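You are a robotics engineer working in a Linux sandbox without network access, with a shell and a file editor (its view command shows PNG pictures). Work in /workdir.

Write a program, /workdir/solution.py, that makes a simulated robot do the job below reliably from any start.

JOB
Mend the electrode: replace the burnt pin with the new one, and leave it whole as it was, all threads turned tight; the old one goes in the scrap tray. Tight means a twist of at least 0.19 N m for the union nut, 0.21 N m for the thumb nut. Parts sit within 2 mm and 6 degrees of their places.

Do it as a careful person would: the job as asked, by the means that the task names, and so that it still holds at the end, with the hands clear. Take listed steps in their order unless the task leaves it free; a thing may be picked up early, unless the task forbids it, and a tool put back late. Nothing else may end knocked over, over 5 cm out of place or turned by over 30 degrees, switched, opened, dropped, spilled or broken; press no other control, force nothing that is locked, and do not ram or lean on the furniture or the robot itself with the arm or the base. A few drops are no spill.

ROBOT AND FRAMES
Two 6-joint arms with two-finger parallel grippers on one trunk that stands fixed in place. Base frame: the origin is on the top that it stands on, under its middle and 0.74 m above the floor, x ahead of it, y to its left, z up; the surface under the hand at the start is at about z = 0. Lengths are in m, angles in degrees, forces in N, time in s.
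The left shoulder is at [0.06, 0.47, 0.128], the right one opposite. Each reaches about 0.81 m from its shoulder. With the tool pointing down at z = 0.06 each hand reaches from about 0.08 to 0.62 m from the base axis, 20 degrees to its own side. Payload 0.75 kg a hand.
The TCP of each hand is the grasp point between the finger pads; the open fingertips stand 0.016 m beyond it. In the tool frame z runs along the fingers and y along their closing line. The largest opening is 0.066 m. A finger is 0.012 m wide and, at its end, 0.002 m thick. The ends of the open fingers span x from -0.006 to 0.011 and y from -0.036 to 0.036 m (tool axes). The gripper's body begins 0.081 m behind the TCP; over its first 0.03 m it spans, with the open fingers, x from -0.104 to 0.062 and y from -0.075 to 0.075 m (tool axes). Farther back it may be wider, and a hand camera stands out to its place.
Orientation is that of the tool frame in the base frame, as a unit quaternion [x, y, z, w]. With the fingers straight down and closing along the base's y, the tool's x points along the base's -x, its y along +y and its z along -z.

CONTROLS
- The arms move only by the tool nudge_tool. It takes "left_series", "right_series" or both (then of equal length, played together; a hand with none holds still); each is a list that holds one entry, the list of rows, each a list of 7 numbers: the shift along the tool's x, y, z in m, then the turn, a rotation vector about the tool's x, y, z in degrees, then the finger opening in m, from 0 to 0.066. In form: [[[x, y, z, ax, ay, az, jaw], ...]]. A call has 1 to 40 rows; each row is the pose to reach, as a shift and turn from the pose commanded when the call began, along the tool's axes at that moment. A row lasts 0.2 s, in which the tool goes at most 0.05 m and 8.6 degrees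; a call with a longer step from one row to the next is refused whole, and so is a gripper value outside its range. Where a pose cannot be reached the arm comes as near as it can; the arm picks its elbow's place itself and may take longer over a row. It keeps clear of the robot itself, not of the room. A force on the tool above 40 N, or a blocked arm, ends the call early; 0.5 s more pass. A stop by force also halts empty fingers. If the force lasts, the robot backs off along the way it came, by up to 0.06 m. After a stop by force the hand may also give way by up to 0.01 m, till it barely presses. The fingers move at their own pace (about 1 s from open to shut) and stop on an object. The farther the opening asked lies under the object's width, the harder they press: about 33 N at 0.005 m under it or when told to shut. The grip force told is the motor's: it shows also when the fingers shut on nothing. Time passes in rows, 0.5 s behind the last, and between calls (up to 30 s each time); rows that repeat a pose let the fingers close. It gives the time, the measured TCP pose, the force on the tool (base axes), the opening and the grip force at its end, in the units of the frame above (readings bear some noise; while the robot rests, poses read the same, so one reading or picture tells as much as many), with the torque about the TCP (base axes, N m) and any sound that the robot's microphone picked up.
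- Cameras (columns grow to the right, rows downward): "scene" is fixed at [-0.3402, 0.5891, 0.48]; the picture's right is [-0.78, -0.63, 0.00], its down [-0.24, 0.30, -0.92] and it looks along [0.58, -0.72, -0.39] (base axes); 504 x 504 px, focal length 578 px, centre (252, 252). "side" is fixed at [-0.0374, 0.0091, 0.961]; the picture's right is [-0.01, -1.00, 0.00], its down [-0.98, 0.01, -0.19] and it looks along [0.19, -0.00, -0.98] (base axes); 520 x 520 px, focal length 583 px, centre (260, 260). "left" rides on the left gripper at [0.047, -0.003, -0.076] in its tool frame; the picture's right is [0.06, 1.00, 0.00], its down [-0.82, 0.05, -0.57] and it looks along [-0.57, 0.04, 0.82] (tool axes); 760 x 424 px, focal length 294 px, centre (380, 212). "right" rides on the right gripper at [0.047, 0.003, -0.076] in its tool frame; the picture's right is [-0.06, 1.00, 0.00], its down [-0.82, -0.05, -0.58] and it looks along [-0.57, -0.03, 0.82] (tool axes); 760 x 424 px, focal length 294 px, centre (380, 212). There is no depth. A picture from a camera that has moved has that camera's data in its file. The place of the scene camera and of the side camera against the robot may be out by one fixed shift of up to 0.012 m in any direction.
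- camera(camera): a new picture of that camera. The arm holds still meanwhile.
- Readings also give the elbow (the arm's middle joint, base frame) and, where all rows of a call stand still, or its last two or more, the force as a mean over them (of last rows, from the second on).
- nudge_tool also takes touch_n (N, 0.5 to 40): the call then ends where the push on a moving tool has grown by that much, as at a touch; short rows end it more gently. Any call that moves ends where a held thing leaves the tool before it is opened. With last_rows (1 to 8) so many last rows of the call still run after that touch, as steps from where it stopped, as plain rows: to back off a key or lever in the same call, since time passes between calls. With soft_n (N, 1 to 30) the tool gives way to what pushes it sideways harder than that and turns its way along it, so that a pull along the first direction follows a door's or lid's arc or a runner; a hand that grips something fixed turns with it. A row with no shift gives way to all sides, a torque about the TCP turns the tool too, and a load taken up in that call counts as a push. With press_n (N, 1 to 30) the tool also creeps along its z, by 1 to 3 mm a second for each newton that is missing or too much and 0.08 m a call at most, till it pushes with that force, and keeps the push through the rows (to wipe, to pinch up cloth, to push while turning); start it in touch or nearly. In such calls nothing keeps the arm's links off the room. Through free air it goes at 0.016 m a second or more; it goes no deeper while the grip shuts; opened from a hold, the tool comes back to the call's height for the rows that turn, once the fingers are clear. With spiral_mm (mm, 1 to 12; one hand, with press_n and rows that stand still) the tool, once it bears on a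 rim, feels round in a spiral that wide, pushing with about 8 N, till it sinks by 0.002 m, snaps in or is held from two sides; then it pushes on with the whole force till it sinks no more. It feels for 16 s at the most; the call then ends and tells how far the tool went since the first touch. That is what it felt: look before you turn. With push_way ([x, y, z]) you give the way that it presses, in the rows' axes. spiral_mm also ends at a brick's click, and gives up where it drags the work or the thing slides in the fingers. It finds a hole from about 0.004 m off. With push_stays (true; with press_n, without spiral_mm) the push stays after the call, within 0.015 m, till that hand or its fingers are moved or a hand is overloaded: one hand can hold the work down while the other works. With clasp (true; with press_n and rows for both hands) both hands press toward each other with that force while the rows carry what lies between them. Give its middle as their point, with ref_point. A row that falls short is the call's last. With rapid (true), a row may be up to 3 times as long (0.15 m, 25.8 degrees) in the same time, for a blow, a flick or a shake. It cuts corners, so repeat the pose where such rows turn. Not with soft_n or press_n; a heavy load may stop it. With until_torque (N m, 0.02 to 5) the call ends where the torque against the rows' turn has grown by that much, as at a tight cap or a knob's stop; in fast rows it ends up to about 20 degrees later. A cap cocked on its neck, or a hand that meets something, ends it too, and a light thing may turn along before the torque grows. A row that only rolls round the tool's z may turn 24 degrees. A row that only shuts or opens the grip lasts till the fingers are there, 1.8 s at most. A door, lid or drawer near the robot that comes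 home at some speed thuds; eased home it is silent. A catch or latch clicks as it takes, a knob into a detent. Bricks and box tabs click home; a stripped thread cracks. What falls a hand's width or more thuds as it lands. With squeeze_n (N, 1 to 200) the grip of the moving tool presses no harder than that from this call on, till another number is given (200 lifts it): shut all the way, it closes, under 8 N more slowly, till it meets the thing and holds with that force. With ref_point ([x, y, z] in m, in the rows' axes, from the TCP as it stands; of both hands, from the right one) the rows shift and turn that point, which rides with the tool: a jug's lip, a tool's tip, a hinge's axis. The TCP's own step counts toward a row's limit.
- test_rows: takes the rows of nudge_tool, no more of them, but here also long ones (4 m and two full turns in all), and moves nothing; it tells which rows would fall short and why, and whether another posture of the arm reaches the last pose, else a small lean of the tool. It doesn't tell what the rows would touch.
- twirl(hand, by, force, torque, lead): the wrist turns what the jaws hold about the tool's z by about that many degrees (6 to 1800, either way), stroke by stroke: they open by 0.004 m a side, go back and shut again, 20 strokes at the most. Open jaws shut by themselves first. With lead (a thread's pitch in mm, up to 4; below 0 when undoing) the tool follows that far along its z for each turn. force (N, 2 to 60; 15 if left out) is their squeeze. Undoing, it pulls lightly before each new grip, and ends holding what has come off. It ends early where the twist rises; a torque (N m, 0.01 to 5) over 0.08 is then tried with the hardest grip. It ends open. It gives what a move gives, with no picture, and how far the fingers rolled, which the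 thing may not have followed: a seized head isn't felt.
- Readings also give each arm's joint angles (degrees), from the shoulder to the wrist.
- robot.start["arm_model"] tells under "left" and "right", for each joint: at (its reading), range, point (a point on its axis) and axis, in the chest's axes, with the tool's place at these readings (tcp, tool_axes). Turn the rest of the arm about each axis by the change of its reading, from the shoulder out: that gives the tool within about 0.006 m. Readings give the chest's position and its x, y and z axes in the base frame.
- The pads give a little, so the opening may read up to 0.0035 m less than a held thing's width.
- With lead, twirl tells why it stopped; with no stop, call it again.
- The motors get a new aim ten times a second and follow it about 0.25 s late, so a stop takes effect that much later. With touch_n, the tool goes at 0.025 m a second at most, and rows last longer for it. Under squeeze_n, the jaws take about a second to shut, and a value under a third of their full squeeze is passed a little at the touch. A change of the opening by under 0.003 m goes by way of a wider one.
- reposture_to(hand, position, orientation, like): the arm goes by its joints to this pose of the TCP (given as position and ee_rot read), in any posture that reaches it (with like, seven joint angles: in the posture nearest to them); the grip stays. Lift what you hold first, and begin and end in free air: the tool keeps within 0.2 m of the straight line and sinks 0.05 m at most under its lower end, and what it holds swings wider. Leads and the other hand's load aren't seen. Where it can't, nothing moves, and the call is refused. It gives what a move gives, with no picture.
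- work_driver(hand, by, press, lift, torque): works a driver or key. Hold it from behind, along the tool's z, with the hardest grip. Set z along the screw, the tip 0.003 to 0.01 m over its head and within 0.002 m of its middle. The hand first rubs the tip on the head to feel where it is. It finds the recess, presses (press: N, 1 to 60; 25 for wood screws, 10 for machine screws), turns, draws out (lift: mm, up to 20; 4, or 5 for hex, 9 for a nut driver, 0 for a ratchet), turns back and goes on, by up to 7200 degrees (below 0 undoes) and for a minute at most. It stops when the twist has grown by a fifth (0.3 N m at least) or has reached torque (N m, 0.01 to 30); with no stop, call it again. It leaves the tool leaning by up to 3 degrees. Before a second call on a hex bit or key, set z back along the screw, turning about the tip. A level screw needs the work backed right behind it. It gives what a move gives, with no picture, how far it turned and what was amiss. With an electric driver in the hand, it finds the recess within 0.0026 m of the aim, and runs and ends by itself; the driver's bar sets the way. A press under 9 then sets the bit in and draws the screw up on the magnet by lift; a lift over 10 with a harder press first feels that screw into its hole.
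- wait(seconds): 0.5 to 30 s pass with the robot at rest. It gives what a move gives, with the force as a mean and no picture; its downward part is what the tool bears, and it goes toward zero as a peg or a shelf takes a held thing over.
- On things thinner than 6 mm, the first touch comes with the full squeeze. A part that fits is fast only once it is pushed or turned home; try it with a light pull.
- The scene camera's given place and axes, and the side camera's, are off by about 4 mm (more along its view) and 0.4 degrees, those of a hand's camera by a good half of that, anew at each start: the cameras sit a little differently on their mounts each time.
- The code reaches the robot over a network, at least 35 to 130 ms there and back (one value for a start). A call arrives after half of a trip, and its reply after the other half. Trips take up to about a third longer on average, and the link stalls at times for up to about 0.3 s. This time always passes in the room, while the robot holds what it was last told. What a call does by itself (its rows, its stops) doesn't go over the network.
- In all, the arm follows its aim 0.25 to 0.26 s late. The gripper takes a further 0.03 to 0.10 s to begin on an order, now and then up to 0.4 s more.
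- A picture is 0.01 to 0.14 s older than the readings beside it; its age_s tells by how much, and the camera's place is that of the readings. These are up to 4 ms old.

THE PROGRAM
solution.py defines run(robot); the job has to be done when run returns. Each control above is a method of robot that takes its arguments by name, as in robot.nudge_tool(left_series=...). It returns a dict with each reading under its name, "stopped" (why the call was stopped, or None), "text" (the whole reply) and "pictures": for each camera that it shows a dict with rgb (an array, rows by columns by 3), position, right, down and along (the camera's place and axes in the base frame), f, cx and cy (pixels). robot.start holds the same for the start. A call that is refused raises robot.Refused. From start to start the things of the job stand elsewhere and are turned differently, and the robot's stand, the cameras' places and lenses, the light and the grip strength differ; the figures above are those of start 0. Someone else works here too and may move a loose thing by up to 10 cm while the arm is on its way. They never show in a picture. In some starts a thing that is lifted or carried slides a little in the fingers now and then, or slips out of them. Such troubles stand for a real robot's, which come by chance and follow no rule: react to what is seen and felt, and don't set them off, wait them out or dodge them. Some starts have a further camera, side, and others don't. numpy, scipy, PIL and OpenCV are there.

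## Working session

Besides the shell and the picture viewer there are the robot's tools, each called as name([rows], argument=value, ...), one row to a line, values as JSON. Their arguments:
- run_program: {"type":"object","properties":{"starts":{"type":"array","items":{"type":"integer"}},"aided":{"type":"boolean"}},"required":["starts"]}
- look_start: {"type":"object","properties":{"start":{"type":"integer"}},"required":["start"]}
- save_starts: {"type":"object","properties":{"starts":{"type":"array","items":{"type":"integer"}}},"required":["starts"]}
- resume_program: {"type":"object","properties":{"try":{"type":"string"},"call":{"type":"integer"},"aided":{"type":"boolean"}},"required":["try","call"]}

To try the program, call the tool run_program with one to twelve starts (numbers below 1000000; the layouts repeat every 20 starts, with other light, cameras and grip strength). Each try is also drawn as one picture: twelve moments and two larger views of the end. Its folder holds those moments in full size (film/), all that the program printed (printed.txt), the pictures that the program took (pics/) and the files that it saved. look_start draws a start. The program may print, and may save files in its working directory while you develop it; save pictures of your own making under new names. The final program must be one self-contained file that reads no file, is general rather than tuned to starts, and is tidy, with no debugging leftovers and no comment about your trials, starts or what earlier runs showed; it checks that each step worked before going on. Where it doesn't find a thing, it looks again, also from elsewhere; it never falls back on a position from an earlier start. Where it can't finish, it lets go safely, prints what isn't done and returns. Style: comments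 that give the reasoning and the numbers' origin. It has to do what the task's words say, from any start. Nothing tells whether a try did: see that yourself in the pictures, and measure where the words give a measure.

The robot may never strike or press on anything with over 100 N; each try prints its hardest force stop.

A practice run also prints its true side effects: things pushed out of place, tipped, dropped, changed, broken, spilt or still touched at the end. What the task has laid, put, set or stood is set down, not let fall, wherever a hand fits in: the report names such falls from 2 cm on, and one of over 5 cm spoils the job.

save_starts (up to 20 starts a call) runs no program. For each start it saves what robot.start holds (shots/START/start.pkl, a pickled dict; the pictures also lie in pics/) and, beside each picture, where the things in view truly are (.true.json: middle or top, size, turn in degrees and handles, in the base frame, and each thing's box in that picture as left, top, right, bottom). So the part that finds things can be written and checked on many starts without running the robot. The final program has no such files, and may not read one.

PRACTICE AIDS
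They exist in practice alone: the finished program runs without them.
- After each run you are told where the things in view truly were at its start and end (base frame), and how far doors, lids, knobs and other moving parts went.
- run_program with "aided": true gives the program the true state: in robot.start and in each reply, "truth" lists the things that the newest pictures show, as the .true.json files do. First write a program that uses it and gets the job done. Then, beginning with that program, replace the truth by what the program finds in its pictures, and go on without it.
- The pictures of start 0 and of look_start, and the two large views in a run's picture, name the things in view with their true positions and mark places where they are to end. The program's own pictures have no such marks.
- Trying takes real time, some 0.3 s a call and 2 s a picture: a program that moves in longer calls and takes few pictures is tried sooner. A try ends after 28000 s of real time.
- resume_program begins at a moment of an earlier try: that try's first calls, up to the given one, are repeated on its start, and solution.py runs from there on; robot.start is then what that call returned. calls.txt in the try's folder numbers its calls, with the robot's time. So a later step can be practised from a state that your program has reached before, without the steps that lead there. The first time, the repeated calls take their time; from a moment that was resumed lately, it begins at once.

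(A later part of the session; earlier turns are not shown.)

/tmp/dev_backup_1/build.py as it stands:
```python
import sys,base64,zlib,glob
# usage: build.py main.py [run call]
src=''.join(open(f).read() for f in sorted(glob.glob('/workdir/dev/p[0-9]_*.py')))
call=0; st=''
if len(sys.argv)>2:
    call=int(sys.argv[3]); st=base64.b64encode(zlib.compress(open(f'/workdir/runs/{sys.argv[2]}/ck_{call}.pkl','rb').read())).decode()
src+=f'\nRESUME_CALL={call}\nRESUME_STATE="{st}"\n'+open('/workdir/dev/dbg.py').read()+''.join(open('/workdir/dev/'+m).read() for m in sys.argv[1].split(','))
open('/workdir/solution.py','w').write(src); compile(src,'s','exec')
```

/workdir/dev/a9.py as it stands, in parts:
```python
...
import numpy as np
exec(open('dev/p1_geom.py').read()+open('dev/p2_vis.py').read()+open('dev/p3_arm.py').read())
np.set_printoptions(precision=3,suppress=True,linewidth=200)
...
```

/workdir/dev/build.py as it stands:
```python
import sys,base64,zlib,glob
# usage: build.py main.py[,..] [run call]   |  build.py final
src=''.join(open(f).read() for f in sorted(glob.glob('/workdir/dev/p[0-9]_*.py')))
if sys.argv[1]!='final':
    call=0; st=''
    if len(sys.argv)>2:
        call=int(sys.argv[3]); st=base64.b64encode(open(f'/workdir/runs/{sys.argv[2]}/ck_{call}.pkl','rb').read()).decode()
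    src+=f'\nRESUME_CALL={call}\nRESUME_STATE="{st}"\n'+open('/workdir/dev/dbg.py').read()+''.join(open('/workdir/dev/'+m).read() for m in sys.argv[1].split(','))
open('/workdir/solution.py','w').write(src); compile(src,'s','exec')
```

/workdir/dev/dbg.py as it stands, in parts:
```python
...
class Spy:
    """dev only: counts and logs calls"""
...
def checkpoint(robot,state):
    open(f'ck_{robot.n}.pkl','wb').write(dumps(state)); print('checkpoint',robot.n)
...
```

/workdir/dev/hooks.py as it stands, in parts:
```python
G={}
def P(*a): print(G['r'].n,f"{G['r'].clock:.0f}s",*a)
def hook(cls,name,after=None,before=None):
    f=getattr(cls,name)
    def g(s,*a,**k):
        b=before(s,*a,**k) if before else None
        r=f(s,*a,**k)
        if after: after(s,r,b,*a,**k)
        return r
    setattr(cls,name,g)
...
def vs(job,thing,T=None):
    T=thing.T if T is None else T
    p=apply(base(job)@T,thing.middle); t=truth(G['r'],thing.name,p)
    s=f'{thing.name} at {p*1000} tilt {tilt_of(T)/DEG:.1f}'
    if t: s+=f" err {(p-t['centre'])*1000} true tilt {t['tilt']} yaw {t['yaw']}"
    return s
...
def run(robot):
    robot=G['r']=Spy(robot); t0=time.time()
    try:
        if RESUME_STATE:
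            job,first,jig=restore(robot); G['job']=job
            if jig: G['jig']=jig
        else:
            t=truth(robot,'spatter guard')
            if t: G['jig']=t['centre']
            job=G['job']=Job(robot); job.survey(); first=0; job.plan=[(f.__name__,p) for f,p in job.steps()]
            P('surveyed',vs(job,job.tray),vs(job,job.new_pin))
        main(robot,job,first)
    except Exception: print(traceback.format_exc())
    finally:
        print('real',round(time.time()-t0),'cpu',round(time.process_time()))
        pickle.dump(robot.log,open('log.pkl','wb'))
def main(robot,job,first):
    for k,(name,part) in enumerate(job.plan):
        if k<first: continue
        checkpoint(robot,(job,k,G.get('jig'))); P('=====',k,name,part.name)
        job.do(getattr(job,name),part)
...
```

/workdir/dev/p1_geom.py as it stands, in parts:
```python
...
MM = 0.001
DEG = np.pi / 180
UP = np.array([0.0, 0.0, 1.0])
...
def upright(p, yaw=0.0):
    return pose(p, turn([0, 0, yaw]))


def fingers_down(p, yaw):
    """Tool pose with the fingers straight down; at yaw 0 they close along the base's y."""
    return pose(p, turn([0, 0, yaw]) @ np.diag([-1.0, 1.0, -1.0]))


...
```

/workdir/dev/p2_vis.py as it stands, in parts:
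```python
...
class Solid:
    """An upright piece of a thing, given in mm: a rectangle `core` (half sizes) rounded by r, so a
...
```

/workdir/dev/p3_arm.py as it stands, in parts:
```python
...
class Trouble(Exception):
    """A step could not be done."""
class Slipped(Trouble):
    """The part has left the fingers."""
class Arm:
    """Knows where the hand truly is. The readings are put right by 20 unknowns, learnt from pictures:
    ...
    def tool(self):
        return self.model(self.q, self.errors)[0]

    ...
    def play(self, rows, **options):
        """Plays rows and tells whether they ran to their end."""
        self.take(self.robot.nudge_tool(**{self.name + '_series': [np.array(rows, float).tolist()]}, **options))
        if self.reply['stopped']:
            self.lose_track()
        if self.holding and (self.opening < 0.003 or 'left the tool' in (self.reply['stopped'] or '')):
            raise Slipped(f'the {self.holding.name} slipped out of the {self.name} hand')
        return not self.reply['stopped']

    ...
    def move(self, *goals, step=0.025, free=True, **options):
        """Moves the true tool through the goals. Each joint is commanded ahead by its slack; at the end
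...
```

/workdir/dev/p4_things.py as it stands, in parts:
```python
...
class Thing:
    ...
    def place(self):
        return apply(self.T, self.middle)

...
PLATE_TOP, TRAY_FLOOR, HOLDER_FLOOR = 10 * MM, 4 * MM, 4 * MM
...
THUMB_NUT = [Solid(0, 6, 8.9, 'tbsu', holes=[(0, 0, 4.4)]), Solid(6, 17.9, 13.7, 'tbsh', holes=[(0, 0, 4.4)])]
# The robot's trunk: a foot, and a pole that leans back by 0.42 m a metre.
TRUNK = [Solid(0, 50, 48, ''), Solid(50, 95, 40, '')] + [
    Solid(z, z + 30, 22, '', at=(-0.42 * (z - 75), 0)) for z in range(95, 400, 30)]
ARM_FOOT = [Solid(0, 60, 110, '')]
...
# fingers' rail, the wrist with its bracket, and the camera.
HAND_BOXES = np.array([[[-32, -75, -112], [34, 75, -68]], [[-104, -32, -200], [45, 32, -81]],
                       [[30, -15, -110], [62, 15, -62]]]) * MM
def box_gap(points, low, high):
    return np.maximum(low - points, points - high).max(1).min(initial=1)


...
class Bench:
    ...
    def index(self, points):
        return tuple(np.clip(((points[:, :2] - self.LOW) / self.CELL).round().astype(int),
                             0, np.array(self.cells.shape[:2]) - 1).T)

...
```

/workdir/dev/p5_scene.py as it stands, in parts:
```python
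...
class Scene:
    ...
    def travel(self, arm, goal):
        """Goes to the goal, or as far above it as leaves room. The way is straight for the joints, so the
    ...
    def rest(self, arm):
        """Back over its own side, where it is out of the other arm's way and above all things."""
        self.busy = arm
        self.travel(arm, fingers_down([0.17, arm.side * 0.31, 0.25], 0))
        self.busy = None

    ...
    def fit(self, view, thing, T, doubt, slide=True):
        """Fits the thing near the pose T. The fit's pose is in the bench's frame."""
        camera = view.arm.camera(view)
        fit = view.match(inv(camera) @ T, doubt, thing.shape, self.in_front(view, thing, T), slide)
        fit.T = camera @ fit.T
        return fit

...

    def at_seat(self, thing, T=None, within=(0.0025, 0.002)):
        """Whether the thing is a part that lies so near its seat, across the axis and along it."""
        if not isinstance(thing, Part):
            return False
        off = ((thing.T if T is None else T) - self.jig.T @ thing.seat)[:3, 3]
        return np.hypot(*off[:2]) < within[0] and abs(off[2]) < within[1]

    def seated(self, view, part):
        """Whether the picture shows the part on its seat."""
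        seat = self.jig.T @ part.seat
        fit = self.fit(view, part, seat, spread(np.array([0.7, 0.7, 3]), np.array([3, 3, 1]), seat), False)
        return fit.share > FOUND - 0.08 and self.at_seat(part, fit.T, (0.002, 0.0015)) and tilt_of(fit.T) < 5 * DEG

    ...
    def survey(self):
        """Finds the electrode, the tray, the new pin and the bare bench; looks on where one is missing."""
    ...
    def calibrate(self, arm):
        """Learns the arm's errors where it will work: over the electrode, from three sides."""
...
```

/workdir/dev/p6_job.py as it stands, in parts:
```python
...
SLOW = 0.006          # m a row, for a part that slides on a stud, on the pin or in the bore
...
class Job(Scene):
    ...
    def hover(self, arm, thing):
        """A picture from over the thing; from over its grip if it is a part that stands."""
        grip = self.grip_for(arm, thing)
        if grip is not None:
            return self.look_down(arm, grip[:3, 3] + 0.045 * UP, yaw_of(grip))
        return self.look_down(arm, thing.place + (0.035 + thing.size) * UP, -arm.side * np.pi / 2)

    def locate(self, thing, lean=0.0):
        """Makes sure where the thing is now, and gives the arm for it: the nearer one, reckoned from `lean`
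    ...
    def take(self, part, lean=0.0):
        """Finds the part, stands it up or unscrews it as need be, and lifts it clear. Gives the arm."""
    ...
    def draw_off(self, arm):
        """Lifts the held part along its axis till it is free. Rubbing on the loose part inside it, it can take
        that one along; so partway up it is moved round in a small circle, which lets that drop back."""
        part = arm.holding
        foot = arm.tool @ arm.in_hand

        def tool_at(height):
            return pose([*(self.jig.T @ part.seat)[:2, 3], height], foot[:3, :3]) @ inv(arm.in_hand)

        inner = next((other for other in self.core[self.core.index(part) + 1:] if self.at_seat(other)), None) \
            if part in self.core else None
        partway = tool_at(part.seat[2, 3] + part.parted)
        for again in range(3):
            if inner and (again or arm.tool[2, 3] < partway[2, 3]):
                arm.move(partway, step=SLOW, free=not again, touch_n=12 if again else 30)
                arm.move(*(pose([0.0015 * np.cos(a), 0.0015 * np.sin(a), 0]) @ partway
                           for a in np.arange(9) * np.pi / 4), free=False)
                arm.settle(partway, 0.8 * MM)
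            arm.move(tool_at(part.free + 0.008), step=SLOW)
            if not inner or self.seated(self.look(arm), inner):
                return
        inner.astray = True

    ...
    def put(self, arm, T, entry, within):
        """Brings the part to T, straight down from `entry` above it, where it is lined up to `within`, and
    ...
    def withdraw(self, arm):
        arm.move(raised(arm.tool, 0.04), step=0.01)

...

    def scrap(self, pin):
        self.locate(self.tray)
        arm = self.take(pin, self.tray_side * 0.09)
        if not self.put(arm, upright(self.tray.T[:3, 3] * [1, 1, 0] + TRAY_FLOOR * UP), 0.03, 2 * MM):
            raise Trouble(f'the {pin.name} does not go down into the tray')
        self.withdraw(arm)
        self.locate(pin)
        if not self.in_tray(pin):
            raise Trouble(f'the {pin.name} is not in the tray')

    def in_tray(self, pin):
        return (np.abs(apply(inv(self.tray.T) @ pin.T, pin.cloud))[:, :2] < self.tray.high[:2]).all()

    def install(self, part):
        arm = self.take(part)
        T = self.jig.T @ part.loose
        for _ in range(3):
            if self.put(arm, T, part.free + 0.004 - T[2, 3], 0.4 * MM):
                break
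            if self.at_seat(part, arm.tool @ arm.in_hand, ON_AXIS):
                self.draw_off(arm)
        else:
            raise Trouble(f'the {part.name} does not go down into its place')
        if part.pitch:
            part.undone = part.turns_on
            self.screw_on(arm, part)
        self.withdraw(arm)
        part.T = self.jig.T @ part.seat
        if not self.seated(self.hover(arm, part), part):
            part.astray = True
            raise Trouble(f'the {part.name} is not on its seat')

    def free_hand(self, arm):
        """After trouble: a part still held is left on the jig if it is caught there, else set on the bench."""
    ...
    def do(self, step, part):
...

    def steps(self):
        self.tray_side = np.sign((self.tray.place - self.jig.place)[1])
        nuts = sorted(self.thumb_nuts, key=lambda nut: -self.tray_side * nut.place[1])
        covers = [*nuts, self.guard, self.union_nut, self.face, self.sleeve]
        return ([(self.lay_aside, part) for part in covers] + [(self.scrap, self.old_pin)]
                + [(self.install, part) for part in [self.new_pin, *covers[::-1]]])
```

View /tmp/m.png

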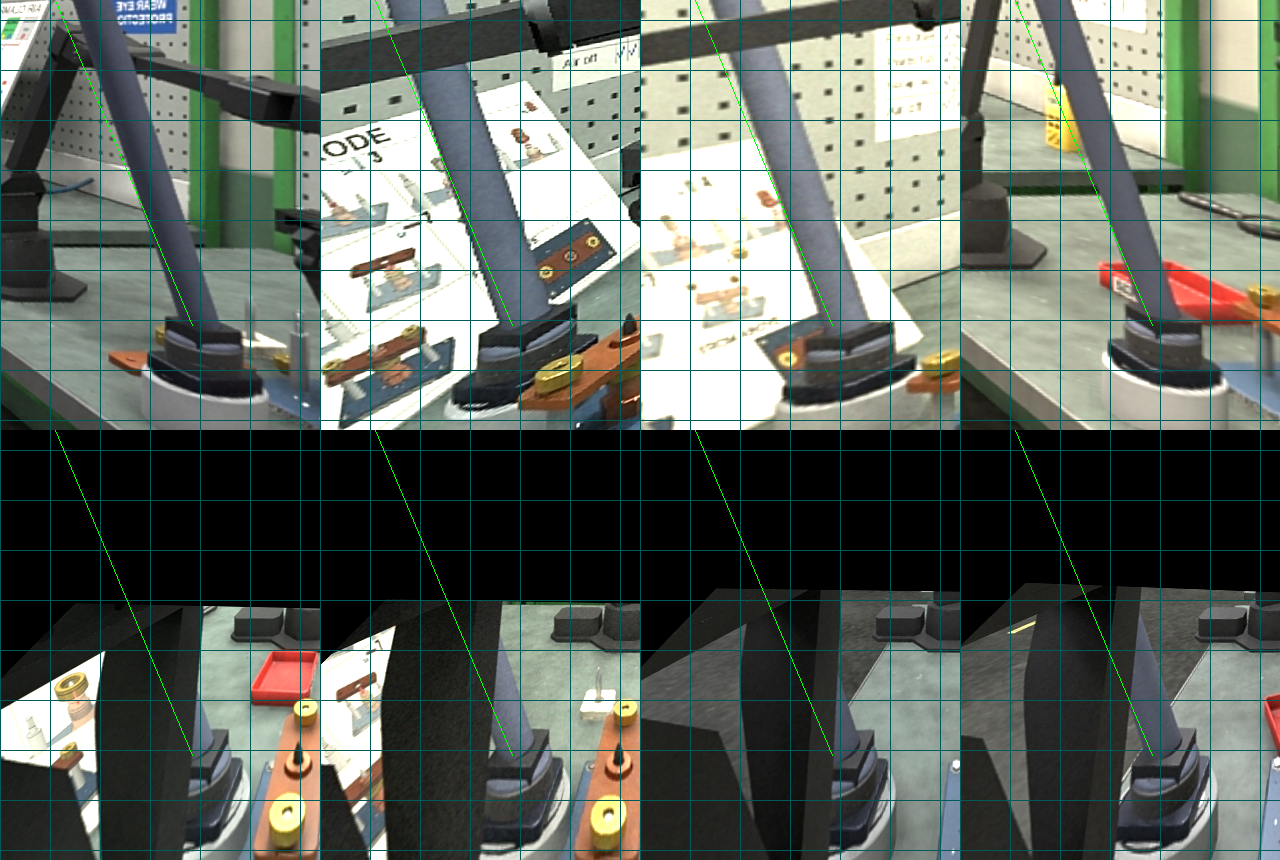

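```bash
cd /workdir/dev; python3 - <<'E'
def sub(f,a,b,n=1):
    s=open(f).read(); assert s.count(a)==n,(f,a[:60],s.count(a)); open(f,'w').write(s.replace(a,b))
sub('p4_things.py','''# The robot's trunk: a foot, and a pole that leans back by 0.42 m a metre.
TRUNK = [Solid(0, 50, 48, ''), Solid(50, 95, 40, '')] + [
    Solid(z, z + 30, 22, '', at=(-0.42 * (z - 75), 0)) for z in range(95, 400, 30)]''','''# The robot's trunk: a foot, and a pole that leans back by 1 in 3.
TRUNK = [Solid(0, 50, 48, ''), Solid(50, 95, 40, '')] + [
    Solid(z, z + 10, 19, '', at=((90 - z) / 3, 0)) for z in range(95, 500, 10)]''')
sub('p4_things.py','[[-32, -75, -112], [34, 75, -68]]','[[-28, -75, -112], [28, 75, -68]]')
sub('p4_things.py','''    return np.maximum(low - points, points - high).max(1).min(initial=1)''','''    """How near the points come to the box; below 0 if one is inside."""
    out = np.maximum(low - points, points - high)
    return (np.linalg.norm(np.maximum(out, 0), axis=1) + np.minimum(out.max(1), 0)).min(initial=1)''')
sub('p6_job.py',"            arm.move(tool_at(part.free + 0.008), step=SLOW)\n","            arm.move(tool_at(part.free + (0.02 if inner else 0.008)), step=SLOW)   # from there the inner one shows\n")
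E
cat > t_rows.py <<'E'
def main(robot,job,first):
    arm=job.arms[1]; job.calibrate(arm)
    def tr(z,x=0):
        job.travel(arm,fingers_down(job.jig.T[:3,3]+[0,0,0.15],0))
        for way in (1,-1):
            rows=[[x,0,0.15-z,0,0,0,0.05]]+[[x,0,0.15-z,0,0,way*a,0.05] for a in range(10,180,10)]
            r=robot.test_rows(right_series=[rows]); print(z,x,way,round(arm.rolled/DEG),{k:v for k,v in r.items() if k!='pictures' and 'left' not in k and 'right_' not in k and 'truth' not in k})
    tr(0.071); tr(0.071,0.01); tr(0.071,0.02)
    print(arm.reply['right_position'])
E
python3 build.py hooks.py,t_rows.py
```

```text
(no output)
```

run_program(starts=[1], aided=true)

```text
start 1: the program ran to its end; ended at 58 s after 30 calls; force stops 0; side effects: none; picture: runs/017_start1/film.png
truly, at the start (base frame, m): new pin middle [0.04, 0.19, 0.037], turned 90.0 degrees; copper electrode face middle [0.1, 0.0, 0.074], turned 90.0 degrees; spatter guard middle [0.1, 0.0, 0.077], turned 90.0 degrees; union nut middle [0.1, 0.0, 0.061], turned 90.0 degrees; thumb nut middle [0.1, -0.058, 0.091], turned 90.0 degrees; thumb nut middle [0.1, 0.058, 0.091], turned 90.0 degrees; burnt pin middle [0.1, 0.0, 0.073], turned 90.0 degrees; scrap tray top [0.04, -0.26, 0.004], turned 93.0 degrees; scrap tray middle [0.04, -0.26, 0.014], turned 93.0 degrees
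truly, at the end (base frame, m): new pin middle [0.04, 0.19, 0.037], turned 90.0 degrees; copper electrode face middle [0.1, 0.0, 0.074], turned 90.0 degrees; spatter guard middle [0.1, 0.0, 0.077], turned 90.0 degrees; union nut middle [0.1, 0.0, 0.061], turned 90.0 degrees; thumb nut middle [0.1, -0.058, 0.091], turned 90.0 degrees; thumb nut middle [0.1, 0.058, 0.091], turned 90.0 degrees; burnt pin middle [0.1, 0.0, 0.073], turned 90.0 degrees; scrap tray top [0.04, -0.26, 0.004], turned 93.0 degrees; scrap tray middle [0.04, -0.26, 0.014], turned 93.0 degrees; leaflet middle [-0.242, 0.085, 0.133], turned 105.0 degrees
9.0 degrees; no clear posture reaches the last pose from here; it does with the tool turned by [15.0, 3.0, 0.0] degrees about the base axes)'}
27 TEXT right hand would fall short: row 18 (row 18: the arm would meet the robot's body; short by 0.0 m and 10.0 degrees; no clear posture reaches the last pose from here; it does with the tool turned by [-1
0.071 0.01 -1 84 {'stopped': None, 'text': "right hand would fall short: row 18 (row 18: the arm would meet the robot's body; short by 0.0 m and 10.0 degrees; no clear posture reaches the last pose from here; it does with the tool turned by [-15.0, 2.0, 0.0] degrees about the base axes)", 'right hand would fall short': "row 18 (row 18: the arm would meet the robot's body; short by 0.0 m and 10.0 degrees; no clear posture reaches the last pose from here; it does with the tool turned by [-15.0, 2.0, 0.0] degrees about the base axes)"}
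29 TEXT right hand would fall short: row 11, 12, 13, 14, 15, 16, 17, 18 (row 11: joint 6 at its end (1 is at the shoulder); short by 0.002 m and 10.0 degrees; no clear posture reaches the last pose from here;
0.071 0.02 1 83 {'stopped': None, 'text': 'right hand would fall short: row 11, 12, 13, 14, 15, 16, 17, 18 (row 11: joint 6 at its end (1 is at the shoulder); short by 0.002 m and 10.0 degrees; no clear posture reaches the last pose from here; it does with the tool turned by [15.0, 3.0, 0.0] degrees about the base axes)', 'right hand would fall short': 'row 11, 12, 13, 14, 15, 16, 17, 18 (row 11: joint 6 at its end (1 is at the shoulder); short by 0.002 m and 10.0 degrees; no clear posture reaches the last pose from here; it does with the tool turned by [15.0, 3.0, 0.0] degrees about the base axes)'}
30 TEXT right hand would fall short: row 17, 18 (row 17: the arm would meet the robot's body; short by 0.0 m and 4.0 degrees; no clear posture reaches the last pose from here; it does with the tool turned by 
0.071 0.02 -1 83 {'stopped': None, 'text': "right hand would fall short: row 17, 18 (row 17: the arm would meet the robot's body; short by 0.0 m and 4.0 degrees; no clear posture reaches the last pose from here; it does with the tool turned by [-15.0, 2.0, 0.0] degrees about the base axes)", 'right hand would fall short': "row 17, 18 (row 17: the arm would meet the robot's body; short by 0.0 m and 4.0 degrees; no clear posture reaches the last pose from here; it does with the tool turned by [-15.0, 2.0, 0.0] degrees about the base axes)"}
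[0.101, 0.0003, 0.1513]
real 91 cpu 9
```

```bash
cd /workdir/dev; python3 - <<'E'
def sub(f,a,b,n=1):
    s=open(f).read(); assert s.count(a)==n,(f,a[:60],s.count(a)); open(f,'w').write(s.replace(a,b))
sub('hooks.py',"    robot=G['r']=Spy(robot); t0=time.time()\n","    robot=G['r']=Spy(robot); t0=time.time(); out=sys.stdout; sys.stdout=open('dev.txt','w',buffering=1)\n")
sub('hooks.py',"        pickle.dump(robot.log,open('log.pkl','wb'))\n","        pickle.dump(robot.log,open('log.pkl','wb'))\n        sys.stdout.close(); sys.stdout=out; L=open('dev.txt').read().split('\\n')\n        print(sum('trying again' in l for l in L),'retries;',sum('SEARCH' in l for l in L),'searches;',' | '.join(l[:80] for l in L[-4:] if l))\n")
E
python3 build.py hooks.py
```

```text
(no output)
```

run_program(starts=[1,5,9,14,2,12], aided=true)

```text
start 1: the program ran to its end; ended at 1126 s after 439 calls; force stops 0; side effects: none; picture: runs/018_start1/film.png
truly, at the start (base frame, m): new pin middle [0.04, 0.19, 0.037], turned 90.0 degrees; copper electrode face middle [0.1, 0.0, 0.074], turned 90.0 degrees; spatter guard middle [0.1, 0.0, 0.077], turned 90.0 degrees; union nut middle [0.1, 0.0, 0.061], turned 90.0 degrees; thumb nut middle [0.1, -0.058, 0.091], turned 90.0 degrees; thumb nut middle [0.1, 0.058, 0.091], turned 90.0 degrees; burnt pin middle [0.1, 0.0, 0.073], turned 90.0 degrees; scrap tray top [0.04, -0.26, 0.004], turned 93.0 degrees; scrap tray middle [0.04, -0.26, 0.014], turned 93.0 degrees
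truly, at the end (base frame, m): new pin middle [0.1, 0.0, 0.073], turned 90.0 degrees; copper electrode face middle [0.1, 0.0, 0.074], turned 0.0 degrees; spatter guard middle [0.1, 0.0, 0.077], turned 90.0 degrees; union nut middle [0.1, 0.0, 0.061], turned -180.0 degrees; thumb nut middle [0.1, -0.058, 0.091], turned -34.0 degrees; thumb nut middle [0.1, 0.058, 0.091], turned 3.0 degrees; burnt pin middle [0.04, -0.262, 0.037], turned 90.0 degrees; scrap tray top [0.04, -0.26, 0.004], turned 93.0 degrees; scrap tray middle [0.04, -0.26, 0.014], turned 93.0 degrees
0 retries; 0 searches; 438 1121s seated True 0.78 135 thumb nut at [100.  -58.   90.9] tilt 0.9 err [ 0 | 439 1126s DONE | real 1690 cpu 43

start 5: the program ran to its end; ended at 1066 s after 444 calls; force stops 0; side effects: none; picture: runs/018_start5/film.png
truly, at the start (base frame, m): new pin middle [0.09, 0.19, 0.037], turned 90.0 degrees; copper electrode face middle [0.15, 0.0, 0.074], turned 90.0 degrees; spatter guard middle [0.15, 0.0, 0.077], turned 90.0 degrees; union nut middle [0.15, 0.0, 0.061], turned 90.0 degrees; thumb nut middle [0.15, -0.058, 0.091], turned 90.0 degrees; thumb nut middle [0.15, 0.058, 0.091], turned 90.0 degrees; burnt pin middle [0.15, 0.0, 0.073], turned 90.0 degrees; scrap tray top [0.09, -0.26, 0.004], turned 93.0 degrees; scrap tray middle [0.09, -0.26, 0.014], turned 93.0 degrees
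truly, at the end (base frame, m): new pin middle [0.15, 0.0, 0.073], turned 80.0 degrees; copper electrode face middle [0.15, 0.0, 0.074], turned 91.0 degrees; spatter guard middle [0.15, 0.0, 0.077], turned 90.0 degrees; union nut middle [0.15, 0.0, 0.061], turned -99.0 degrees; thumb nut middle [0.15, -0.058, 0.091], turned -12.0 degrees; thumb nut middle [0.15, 0.058, 0.091], turned -63.0 degrees; burnt pin middle [0.089, -0.261, 0.037], turned 107.0 degrees; scrap tray top [0.09, -0.26, 0.004], turned 93.0 degrees; scrap tray middle [0.09, -0.26, 0.014], turned 93.0 degrees
1 retries; 1 searches; 443 1061s seated True 0.82 130 thumb nut at [149.6 -58.2  91. ] tilt 0.8 err [-0 | 444 1066s DONE | real 1635 cpu 43

start 9: the program ran to its end; ended at 1077 s after 447 calls; force stops 0; side effects: none; picture: runs/018_start9/film.png
truly, at the start (base frame, m): new pin middle [0.21, -0.19, 0.037], turned -90.0 degrees; copper electrode face middle [0.15, 0.0, 0.074], turned -90.0 degrees; spatter guard middle [0.15, 0.0, 0.077], turned -90.0 degrees; union nut middle [0.15, 0.0, 0.061], turned -90.0 degrees; thumb nut middle [0.15, 0.058, 0.091], turned -90.0 degrees; thumb nut middle [0.15, -0.058, 0.091], turned -90.0 degrees; burnt pin middle [0.15, 0.0, 0.073], turned -90.0 degrees; scrap tray top [0.21, 0.26, 0.004], turned -87.0 degrees; leaflet middle [0.455, -0.013, 0.133], turned -107.0 degrees; scrap tray middle [0.21, 0.26, 0.014], turned -87.0 degrees
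truly, at the end (base frame, m): new pin middle [0.15, 0.0, 0.073], turned -90.0 degrees; copper electrode face middle [0.15, 0.001, 0.074], turned -90.0 degrees; spatter guard middle [0.15, 0.0, 0.077], turned -90.0 degrees; union nut middle [0.15, 0.0, 0.061], turned 83.0 degrees; thumb nut middle [0.15, 0.058, 0.091], turned 174.0 degrees; thumb nut middle [0.15, -0.058, 0.091], turned 166.0 degrees; burnt pin middle [0.209, 0.26, 0.037], turned -95.0 degrees; scrap tray top [0.21, 0.26, 0.004], turned -87.0 degrees; scrap tray middle [0.21, 0.26, 0.014], turned -87.0 degrees; leaflet middle [0.455, -0.013, 0.133], turned -107.0 degrees
1 retries; 1 searches; 446 1072s seated True 0.80 129 thumb nut at [149.6  58.1  92. ] tilt 1.3 err [-0 | 447 1076s DONE | real 1644 cpu 42

start 14: the program ran to its end; ended at 1691 s after 661 calls; force stops 0; side effects: none; picture: runs/018_start14/film.png
truly, at the start (base frame, m): new pin middle [0.21, -0.19, 0.037], turned -90.0 degrees; copper electrode face middle [0.15, 0.0, 0.074], turned -90.0 degrees; spatter guard middle [0.15, 0.0, 0.077], turned -90.0 degrees; union nut middle [0.15, 0.0, 0.061], turned -90.0 degrees; thumb nut middle [0.15, 0.058, 0.091], turned -90.0 degrees; thumb nut middle [0.15, -0.058, 0.091], turned -90.0 degrees; burnt pin middle [0.15, 0.0, 0.073], turned -90.0 degrees; scrap tray top [0.152, 0.155, 0.004], turned -159.0 degrees; leaflet middle [0.377, 0.106, 0.133], turned -81.0 degrees; scrap tray middle [0.152, 0.155, 0.014], turned -159.0 degrees
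truly, at the end (base frame, m): new pin middle [0.15, 0.0, 0.073], turned -91.0 degrees; copper electrode face middle [0.15, 0.0, 0.074], turned -90.0 degrees; spatter guard middle [0.15, 0.0, 0.077], turned -90.0 degrees; union nut middle [0.15, 0.0, 0.061], turned 69.0 degrees; thumb nut middle [0.15, 0.058, 0.091], turned -177.0 degrees; thumb nut middle [0.15, -0.058, 0.091], turned 176.0 degrees; burnt pin middle [0.152, 0.154, 0.037], turned -90.0 degrees; scrap tray top [0.152, 0.155, 0.004], turned -159.0 degrees; scrap tray middle [0.152, 0.155, 0.014], turned -159.0 degrees; leaflet middle [0.377, 0.106, 0.133], turned -81.0 degrees
5 retries; 5 searches; <run_path>.Trouble: gave up on the thumb nut | real 2748 cpu 66

start 2: the program ran to its end; ended at 1047 s after 414 calls; force stops 0; side effects: none; picture: runs/018_start2/film.png
truly, at the start (base frame, m): new pin middle [0.21, -0.19, 0.037], turned -90.0 degrees; copper electrode face middle [0.15, 0.0, 0.074], turned -90.0 degrees; spatter guard middle [0.15, 0.0, 0.077], turned -90.0 degrees; union nut middle [0.15, 0.0, 0.061], turned -90.0 degrees; thumb nut middle [0.15, 0.058, 0.091], turned -90.0 degrees; thumb nut middle [0.15, -0.058, 0.091], turned -90.0 degrees; burnt pin middle [0.15, 0.0, 0.073], turned -90.0 degrees; scrap tray top [0.21, 0.26, 0.004], turned -87.0 degrees; leaflet middle [0.452, 0.028, 0.133], turned -92.0 degrees; scrap tray middle [0.21, 0.26, 0.014], turned -87.0 degrees
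truly, at the end (base frame, m): new pin middle [0.15, 0.0, 0.073], turned -90.0 degrees; copper electrode face middle [0.15, 0.0, 0.074], turned -89.0 degrees; spatter guard middle [0.15, 0.0, 0.077], turned -90.0 degrees; union nut middle [0.15, 0.0, 0.061], turned 13.0 degrees; thumb nut middle [0.15, 0.058, 0.091], turned 170.0 degrees; thumb nut middle [0.15, -0.058, 0.091], turned 175.0 degrees; burnt pin middle [0.209, 0.262, 0.037], turned -99.0 degrees; scrap tray top [0.21, 0.26, 0.004], turned -87.0 degrees; scrap tray middle [0.21, 0.26, 0.014], turned -87.0 degrees; leaflet middle [0.452, 0.028, 0.133], turned -92.0 degrees
0 retries; 0 searches; 413 1042s seated True 0.82 131 thumb nut at [149.4  58.3  92.3] tilt 1.5 err [-0 | 414 1047s DONE | real 1584 cpu 41

start 12: the program ran to its end; ended at 1104 s after 448 calls; force stops 0; side effects: none; picture: runs/018_start12/film.png
truly, at the start (base frame, m): new pin middle [0.04, 0.19, 0.037], turned 90.0 degrees; copper electrode face middle [0.1, 0.0, 0.074], turned 90.0 degrees; spatter guard middle [0.1, 0.0, 0.077], turned 90.0 degrees; union nut middle [0.1, 0.0, 0.061], turned 90.0 degrees; thumb nut middle [0.1, -0.058, 0.091], turned 90.0 degrees; thumb nut middle [0.1, 0.058, 0.091], turned 90.0 degrees; burnt pin middle [0.1, 0.0, 0.073], turned 90.0 degrees; scrap tray top [0.04, -0.26, 0.004], turned 93.0 degrees; scrap tray middle [0.04, -0.26, 0.014], turned 93.0 degrees
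truly, at the end (base frame, m): new pin middle [0.1, 0.0, 0.073], turned 89.0 degrees; copper electrode face middle [0.1, 0.0, 0.074], turned 89.0 degrees; spatter guard middle [0.1, 0.0, 0.077], turned 90.0 degrees; union nut middle [0.1, 0.0, 0.061], turned -176.0 degrees; thumb nut middle [0.1, -0.058, 0.091], turned -60.0 degrees; thumb nut middle [0.1, 0.058, 0.091], turned -9.0 degrees; burnt pin middle [0.039, -0.261, 0.037], turned 90.0 degrees; scrap tray top [0.04, -0.26, 0.004], turned 93.0 degrees; scrap tray middle [0.04, -0.26, 0.014], turned 93.0 degrees
0 retries; 0 searches; 447 1099s seated True 0.82 128 thumb nut at [ 99.8 -57.9  91.2] tilt 1.5 err [-0 | 448 1104s DONE | real 1657 cpu 43
```

```bash
cd /workdir/runs; grep -n -B3 -A6 "trying again" 018_start5/dev.txt 018_start9/dev.txt | cut -c1-230; echo; sed -n '/= 12 install/,$p' 018_start14/dev.txt | grep -v "roll -3\|STOPPED" | cut -c1-200 | head -70
```

```text
018_start5/dev.txt-51-113 293s measure True 0.82 255 spatter guard at [150.   -0.1  77.2] tilt 0.4 err [ 0.  -0.1  0.2] true tilt 0 yaw 90.0 moved [ 0.  -0.1  0.4]
018_start5/dev.txt-52-117 301s closed left spatter guard 49.1 yaw -91 lean 0 belly [ 2.7 -0.  10.4]
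018_start5/dev.txt-53-118 STOPPED stopped in row 10 (left hand): the held thing left the tool; the commanded pose is now the
018_start5/dev.txt:54:the spatter guard slipped out of the left hand; trying again
018_start5/dev.txt-55-120 308s SEARCH spatter guard at [150.   -0.4 116.7] tilt 0.2 err [ 0.  -0.4 39.7] true tilt 0 yaw 90.0
018_start5/dev.txt-56-122 313s sight left 0.27 377 [0. 0. 0.]
018_start5/dev.txt-57-124 317s sight left 0.43 300 [0. 0. 0.]
018_start5/dev.txt-58-124 317s inspect True [150.    0.   76.8] spatter guard at [149.6   0.   77. ] tilt 0.3 err [-0.4  0.  -0. ] true tilt 0 yaw 90.0
018_start5/dev.txt-59-126 322s sight left 0.83 183 [-0.1 -0.1 -0.1]
018_start5/dev.txt-60-126 322s measure True 0.82 258 spatter guard at [149.8  -0.1  77.2] tilt 0.6 err [-0.2 -0.1  0.2] true tilt 0 yaw 90.0 moved [ 0.2 -0.1  0.3]
--
018_start9/dev.txt-130-271 636s measure True 0.76 274 union nut at [  53.5 -104.     8.9] tilt 0.3 err [-0.5  0.  -0.1] true tilt 0 yaw 32.0 moved [-0.   0.2 -0.3]
018_start9/dev.txt-131-275 644s closed right union nut 41.4 yaw -30 lean 0 belly [ 4.   0.  10.3]
018_start9/dev.txt-132-277 STOPPED stopped in row 8 (right hand): the held thing left the tool; the commanded pose is now the
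018_start9/dev.txt:133:the union nut slipped out of the right hand; trying again
018_start9/dev.txt-134-279 653s SEARCH union nut at [ 89.7 -46.6  81.4] tilt 0.5 err [35.7 52.4 72.4] true tilt 0 yaw 48.0
018_start9/dev.txt-135-285 664s inspect True [ 53.2 -99.6   8.4] union nut at [ 54.  -98.6   8.7] tilt 0.6 err [-0.   0.4 -0.3] true tilt 0 yaw 48.0
018_start9/dev.txt-136-287 672s measure True 0.76 275 union nut at [ 53.9 -98.6   9.1] tilt 0.6 err [-0.1  0.4  0.1] true tilt 0 yaw 48.0 moved [-0.  -0.   0.3]
018_start9/dev.txt-137-290 680s closed right union nut 40.3 yaw -30 lean 0 belly [ 3.  -0.  10.6]
018_start9/dev.txt-138-293 686s sight right 0.75 397 [0. 0. 0.]
018_start9/dev.txt-139-293 686s hold 0.66 347 belly [ 2.6 -0.   9.8] shift [-0.4 -0.  -0.8] turn [-0.2 -0.2 -0. ] union nut at [150.3   1.7 129.9] tilt 0.3 err [ 0.3 -0.3  0.9] true tilt 0 yaw 77.0

358 836s ===== 12 install thumb nut
360 843s measure True 0.80 142 thumb nut at [ 112.2 -136.6    9.6] tilt 0.3 err [-0.8  0.4  0.6] true tilt 0 yaw 43.0 moved [ 0.6 -0.1 -0.2]
363 849s closed right thumb nut 26.4 yaw -150 lean 0 belly [3.1 0.  7.1]
367 865s sight right 0.82 69 [-0.  -0.3 -0.2]
367 865s hold 0.75 124 belly [2.8 0.  6.9] shift [-0.3  0.  -0.3] turn [ 0.2 -0.6 -0. ] thumb nut at [150.2 -58.6 119.5] tilt 0.8 err [-0.8 -0.6  0.5] true tilt 1 yaw -167.0
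373 875s lower True entry miss [ 0.1 -0.1] end miss [0.2 0.4 0.2] F [-0.7, -3.9, 2.7]
374 877s stroke [-163.8  163.2]
377 886s roll 327.0 did 326.7 T 0.01 o 26.4 tool [149.8 -58.8 106.1]
379 896s roll 327.0 did 326.1 T -0.04 o 26.4 tool [149.8 -58.1 105.2]
381 905s roll 327.0 did 326.0 T -0.02 o 26.4 tool [149.9 -58.2 104.6]
383 916s roll 327.0 did 326.5 T -0.01 o 26.4 tool [149.6 -57.8 103.8]
385 924s roll 327.0 did 326.4 T 0.04 o 26.6 tool [149.8 -57.4 102.9]
387 935s roll 327.0 did 326.2 T 0.02 o 26.8 tool [149.8 -58.4 101.8]
389 945s roll 327.0 did 217.1 T -0.2 o 26.4 tool [150.1 -58.4 101. ]
396 955s roll 5.0 did 3.8 T 0.21 o 26.4 tool [149.  -55.8 100. ]
397 956s roll 2.9 did 2.6 T 0.26 o 26.4 tool [149.1 -55.8 100. ]
398 958s roll 1.5 did 1.4 T 0.26 o 26.4 tool [149.2 -55.8 100. ]
399 959s roll 1.5 did 1.0 T 0.33 o 26.4 tool [149.2 -55.8 100. ]
400 960s roll 1.5 did 1.4 T 0.35 o 26.4 tool [149.4 -55.8 100. ]
404 968s sight right 0.82 99 [0.  0.1 0. ]
404 968s seated True 0.84 136 thumb nut at [149.7 -58.4  92.1] tilt 1.0 err [-0.3 -0.4  1.1] true tilt 0 yaw 176.0
checkpoint 404
404 968s ===== 13 install thumb nut
407 978s measure True 0.80 143 thumb nut at [ 37.7 100.   10.1] tilt 0.6 err [-0.3 -1.   1.1] true tilt 0 yaw -140.0 moved [0.3 0.2 0.3]
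410 984s closed left thumb nut 26.6 yaw 30 lean 0 belly [ 3.4 -0.   6.7]
413 990s sight left 0.72 83 [-0.1  0.2  0.1]
413 990s hold 0.74 119 belly [ 3.6 -0.   7.1] shift [ 0.1 -0.   0.5] turn [ 0.1 -0.8 -0. ] thumb nut at [147.   57.4 120.8] tilt 0.6 err [-0.  -0.6  0.8] true tilt 0 yaw -169.0
419 1000s lower True entry miss [-0.  -0.1] end miss [-0.   0.2 -0.1] F [-1.1, 3.9, -2.7]
420 1002s stroke [-165.  165.]
424 1012s roll 330.0 did 329.5 T 0.03 o 26.4 tool [149.7  57.7 107.8]
426 1020s roll 330.0 did 329.2 T 0.04 o 26.2 tool [150.   57.6 107.3]
428 1029s roll 330.0 did 329.3 T -0.01 o 26.2 tool [150.2  57.3 106.5]
430 1037s roll 330.0 did 328.8 T 0.04 o 26.4 tool [150.   57.3 105.9]
432 1046s roll 330.0 did 329.7 T 0.01 o 26.4 tool [150.4  56.9 105.3]
434 1057s roll 330.0 did 328.8 T 0.02 o 26.4 tool [150.1  57.3 104.4]
436 1068s roll 330.0 did 201.4 T -0.24 o 26.4 tool [150.1  58.1 104.1]
443 1078s roll 5.0 did 4.0 T 0.14 o 26.4 tool [151.2  55.8 101.2]
444 1080s roll 5.0 did 4.0 T 0.27 o 26.4 tool [151.3  56.1 101.2]
445 1081s roll 1.9 did 1.4 T 0.33 o 26.4 tool [151.1  56.1 101.2]
446 1082s roll 1.5 did 1.4 T 0.4 o 26.4 tool [151.   56.1 101.2]
450 1089s sight left 0.67 87 [ 0. -0.  0.]
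450 1089s seated False 0.80 130 thumb nut at [149.4  58.1  92.7] tilt 1.9 err [-0.6  0.1  1.7] true tilt 0 yaw 171.0
the thumb nut is not on its seat; trying again
451 1092s SEARCH thumb nut at [150.   58.   90.9] tilt 0.0 err [ 0.  -0.  -0.1] true tilt 0 yaw 171.0
453 1094s sight left 0.67 102 [ 0.   0.1 -0. ]
455 1098s sight left 0.77 342 [ 0.2  0.1 -0.1]
455 1098s inspect True [150.   58.   90.9] thumb nut at [149.7  58.3  92.6] tilt 1.0 err [-0.3  0.3  1.6] true tilt 0 yaw 171.0
457 1105s sight left 0.72 96 [-0.1 -0.1  0.1]
457 1105s measure True 0.82 129 thumb nut at [149.5  58.4  92.8] tilt 1.2 err [-0.5  0.4  1.8] true tilt 0 yaw 171.0 moved [-0.2  0.   0.2]
459 1111s stroke [-163.1  163.9]
476 1174s roll -159.0 did -158.2 T 0.04 o 26.6 tool [149.6  57.5 109. ]
480 1179s closed left thumb nut 26.8 yaw 0 lean 0 belly [ 3.3 -0.   6.9]
484 1186s sight left 0.69 71 [-0.1  0.   0. ]
484 1186s hold 0.79 124 belly [3.4 0.1 6.7] shift [ 0.1  0.1 -0.2] turn [ 0.1 -0.8  0. ] thumb nut at [150.   58.2 123. ] tilt 0.8 err [ 0.   0.2 -0. ] true tilt 1 yaw 96.0
486 1190s lower True entry miss [0.4 0.1] end miss [-0.1 -0.1 -0.3] F [1.0, -3.1, 3.9]
487 1192s stroke [-165.7  164.3]
490 1199s roll 330.0 did 329.3 T -0.01 o 26.8 tool [149.9  57.8 107. ]
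492 1208s roll 330.0 did 329.1 T 0.04 o 26.6 tool [150.1  58.  106.2]
494 1216s roll 330.0 did 328.9 T -0.02 o 26.4 tool [149.8  57.7 105.5]
496 1226s roll 330.0 did 328.9 T 0.04 o 26.4 tool [150.   57.8 104.8]
498 1236s roll 330.0 did 329.0 T 0.03 o 26.2 tool [149.5  58.2 103.8]
500 1246s roll 330.0 did 329.0 T 0.02 o 26.2 tool [149.9  57.8 103.1]
502 1259s roll 330.0 did 196.0 T -0.12 o 26.2 tool [149.8  57.9 102.3]
507 1266s roll 5.0 did 3.8 T 0.23 o 26.4 tool [151.1  56.6  99.4]
508 1268s roll 3.0 did 2.9 T 0.22 o 26.4 tool [151.1  56.4  99.4]
509 1269s roll 3.3 did 2.6 T 0.35 o 26.4 tool [151.1  56.4  99.4]
510 1271s roll 1.5 did 1.3 T 0.34 o 26.4 tool [151.   56.4  99.4]
514 1278s sight left 0.70 90 [ 0.  0. -0.]
514 1278s seated False 0.80 130 thumb nut at [149.6  58.3  92.6] tilt 1.6 err [-0.4  0.3  1.6] true tilt 0 yaw 80.0
the thumb nut is not on its seat; trying again
```

```bash
cd /workdir/dev; grep -h "TEXT" ../runs/018_*/dev.txt | sed 's/^[0-9]* //' | sort | uniq -c; grep -h "seated" ../runs/018_*/dev.txt | awk '{print $4,$5,$6,$7,$8}' | sort -k4,5 -k2,2n | awk '{k=$4" "$5; a[k]=a[k]" "substr($1,1,1)$2"/"$3} END{for(k in a)print k,a[k]}'; python3 - <<'E'
def sub(f,a,b,n=1):
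    s=open(f).read(); assert s.count(a)==n,(f,a[:60],s.count(a)); open(f,'w').write(s.replace(a,b))
sub('p5_scene.py',"self.at_seat(part, fit.T, (0.002, 0.0015))","self.at_seat(part, fit.T)")
sub('p5_scene.py','''within=(0.0025, 0.002)):
        """Whether the thing is a part that lies so near its seat, across the axis and along it."""''','''within=(0.0025, 0.003)):
        """Whether the thing is a part that lies so near its seat, across the axis and along it. One picture
        tells the height to about 1.5 mm, and a part that has not gone home stands 5 mm high or more."""''')
sub('p3_arm.py','''        self.take(self.robot.nudge_tool(**{self.name + '_series': [np.array(rows, float).tolist()]}, **options))
''','''        try:
            self.take(self.robot.nudge_tool(**{self.name + '_series': [np.array(rows, float).tolist()]}, **options))
        except self.robot.Refused as refusal:
            raise Trouble(f'a move of the {self.name} arm was refused: {refusal}') from None
''')
s=open('p6_job.py').read()
a=s.index("    def scrap(self, pin):"); b=s.index("    def in_tray(self, pin):")
s=s[:a]+'''    def scrap(self, pin):
        """Stands the pin in the tray, and looks at both afterwards. One that fell in is set down anew."""
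        if pin.astray or not self.in_tray(pin):
            self.locate(self.tray)
            arm = self.take(pin, self.tray_side * 0.09)
            if not self.put(arm, upright(self.tray.T[:3, 3] * [1, 1, 0] + TRAY_FLOOR * UP), 0.03, 2 * MM):
                raise Trouble(f'the {pin.name} does not go down into the tray')
            self.withdraw(arm)
        self.locate(self.tray)
        self.locate(pin)
        if not self.in_tray(pin):
            raise Trouble(f'the {pin.name} is not in the tray')

'''+s[b:]
s=s.replace('''        if not self.seated(self.hover(arm, part), part):
''','''        view = self.hover(arm, part)
        if not (view and self.seated(view, part)):
''')
a=s.index("    def steps(self):")
s=s[:a]+'''    def steps(self):
        """Off from the top down, on again in the reverse order; the last step is a check of the tray."""
        self.tray_side = np.sign((self.tray.place - self.jig.place)[1])
        nuts = sorted(self.thumb_nuts, key=lambda nut: -self.tray_side * nut.place[1])
        covers = [*nuts, self.guard, self.union_nut, self.face, self.sleeve]
        return ([(self.lay_aside, part) for part in covers] + [(self.scrap, self.old_pin)]
                + [(self.install, part) for part in [self.new_pin, *covers[::-1]]] + [(self.scrap, self.old_pin)])

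    def leave(self):
        """Lets go of whatever is still held, and takes the hand away from the work."""
        arm = self.busy
        if arm:
            if arm.holding or arm.jaw == 0:
                self.free_hand(arm)
            self.rest(arm)


def run(robot):
    job, steps = Job(robot), None
    try:
        job.survey()
        steps = job.steps()
        while steps:
            job.do(*steps[0])
            steps.pop(0)
        print('The electrode is mended, and the burnt pin is in the scrap tray.')
    except (Trouble, np.linalg.LinAlgError) as trouble:
        left = ', '.join(f'{step.__name__.replace("_", " ")} {part.name}' for step, part in steps or ())
        print(f'Stopped: {trouble}. Not done: {left or "the whole job"}.')
    try:
        job.leave()
    except Trouble as trouble:
        print(f'The hand could not be taken away: {trouble}.')
'''
open('p6_job.py','w').write(s)
E
cat > t_drop.py <<'E'
# dev: drop every part once on its first carry
_rng=np.random.default_rng(int(time.time()*1000)%100000); G['drop']=False
_move=Arm.move
def _mv(s,*goals,**k):
    if G['drop'] and s.holding and k.get('step')==0.03:
        G['drop']=False; n=_rng.integers(1,len(goals)+1)
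        if len(goals)>2: _move(s,*goals[:n],**k)
        P('DROP',vs(G['job'],s.holding,s.tool@s.in_hand))
        s.jaw=0; w=min(s.opening+0.008,0.066)
        s.take(s.robot.nudge_tool(**{s.name+'_series':[[[0,0,0,0,0,0,w]]*2+[[0,0,0,0,0,0,0]]*2]}))
        raise Slipped('dropped '+s.holding.name)
    return _move(s,*goals,**k)
Arm.move=_mv
hook(Job,'stand_up',lambda s,r,b,arm,part:P('stood',vs(s,part)),lambda s,arm,part:P('STAND_UP',vs(s,part)))
def main(robot,job,first):
    for k,(name,part) in enumerate(job.plan):
        if k<first: continue
        checkpoint(robot,(job,k,G.get('jig'))); P('=====',k,name,part.name); G['drop']=True
        job.do(getattr(job,name),part)
    job.leave(); P('DONE')
E
python3 build.py hooks.py,t_drop.py
```

```text
electrode face  T0.53/53 T0.70/54 T0.73/60 T0.73/81 T0.74/180 T0.74/180 T0.75/63 T0.77/175 T0.77/193 T0.79/198 T0.80/176 T0.80/51
sleeve at  T0.78/73 T0.78/73 T0.80/51 T0.81/70 T0.82/75 T0.83/52 T0.84/52 T0.84/56 F0.85/74 T0.85/55 T0.85/74 T0.87/76 T0.88/60
burnt pin  T0.64/79 T0.65/79 T0.70/78 T0.76/76 T0.80/76 T0.80/78
new pin  T0.59/105 T0.60/105 T0.65/106 T0.78/105 T0.78/110 T0.80/107 T0.86/75
thumb nut  T0.78/135 F0.80/130 F0.80/130 T0.80/129 F0.81/130 T0.81/128 T0.81/129 F0.82/130 T0.82/128 T0.82/129 T0.82/130 T0.82/131 T0.84/129 T0.84/131 T0.84/136
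spatter guard  T0.81/256 T0.83/257 T0.84/257 T0.84/258 T0.85/255 T0.85/256
union nut  T0.75/172 T0.78/174 T0.79/169 T0.81/181 T0.82/179 T0.83/178
```

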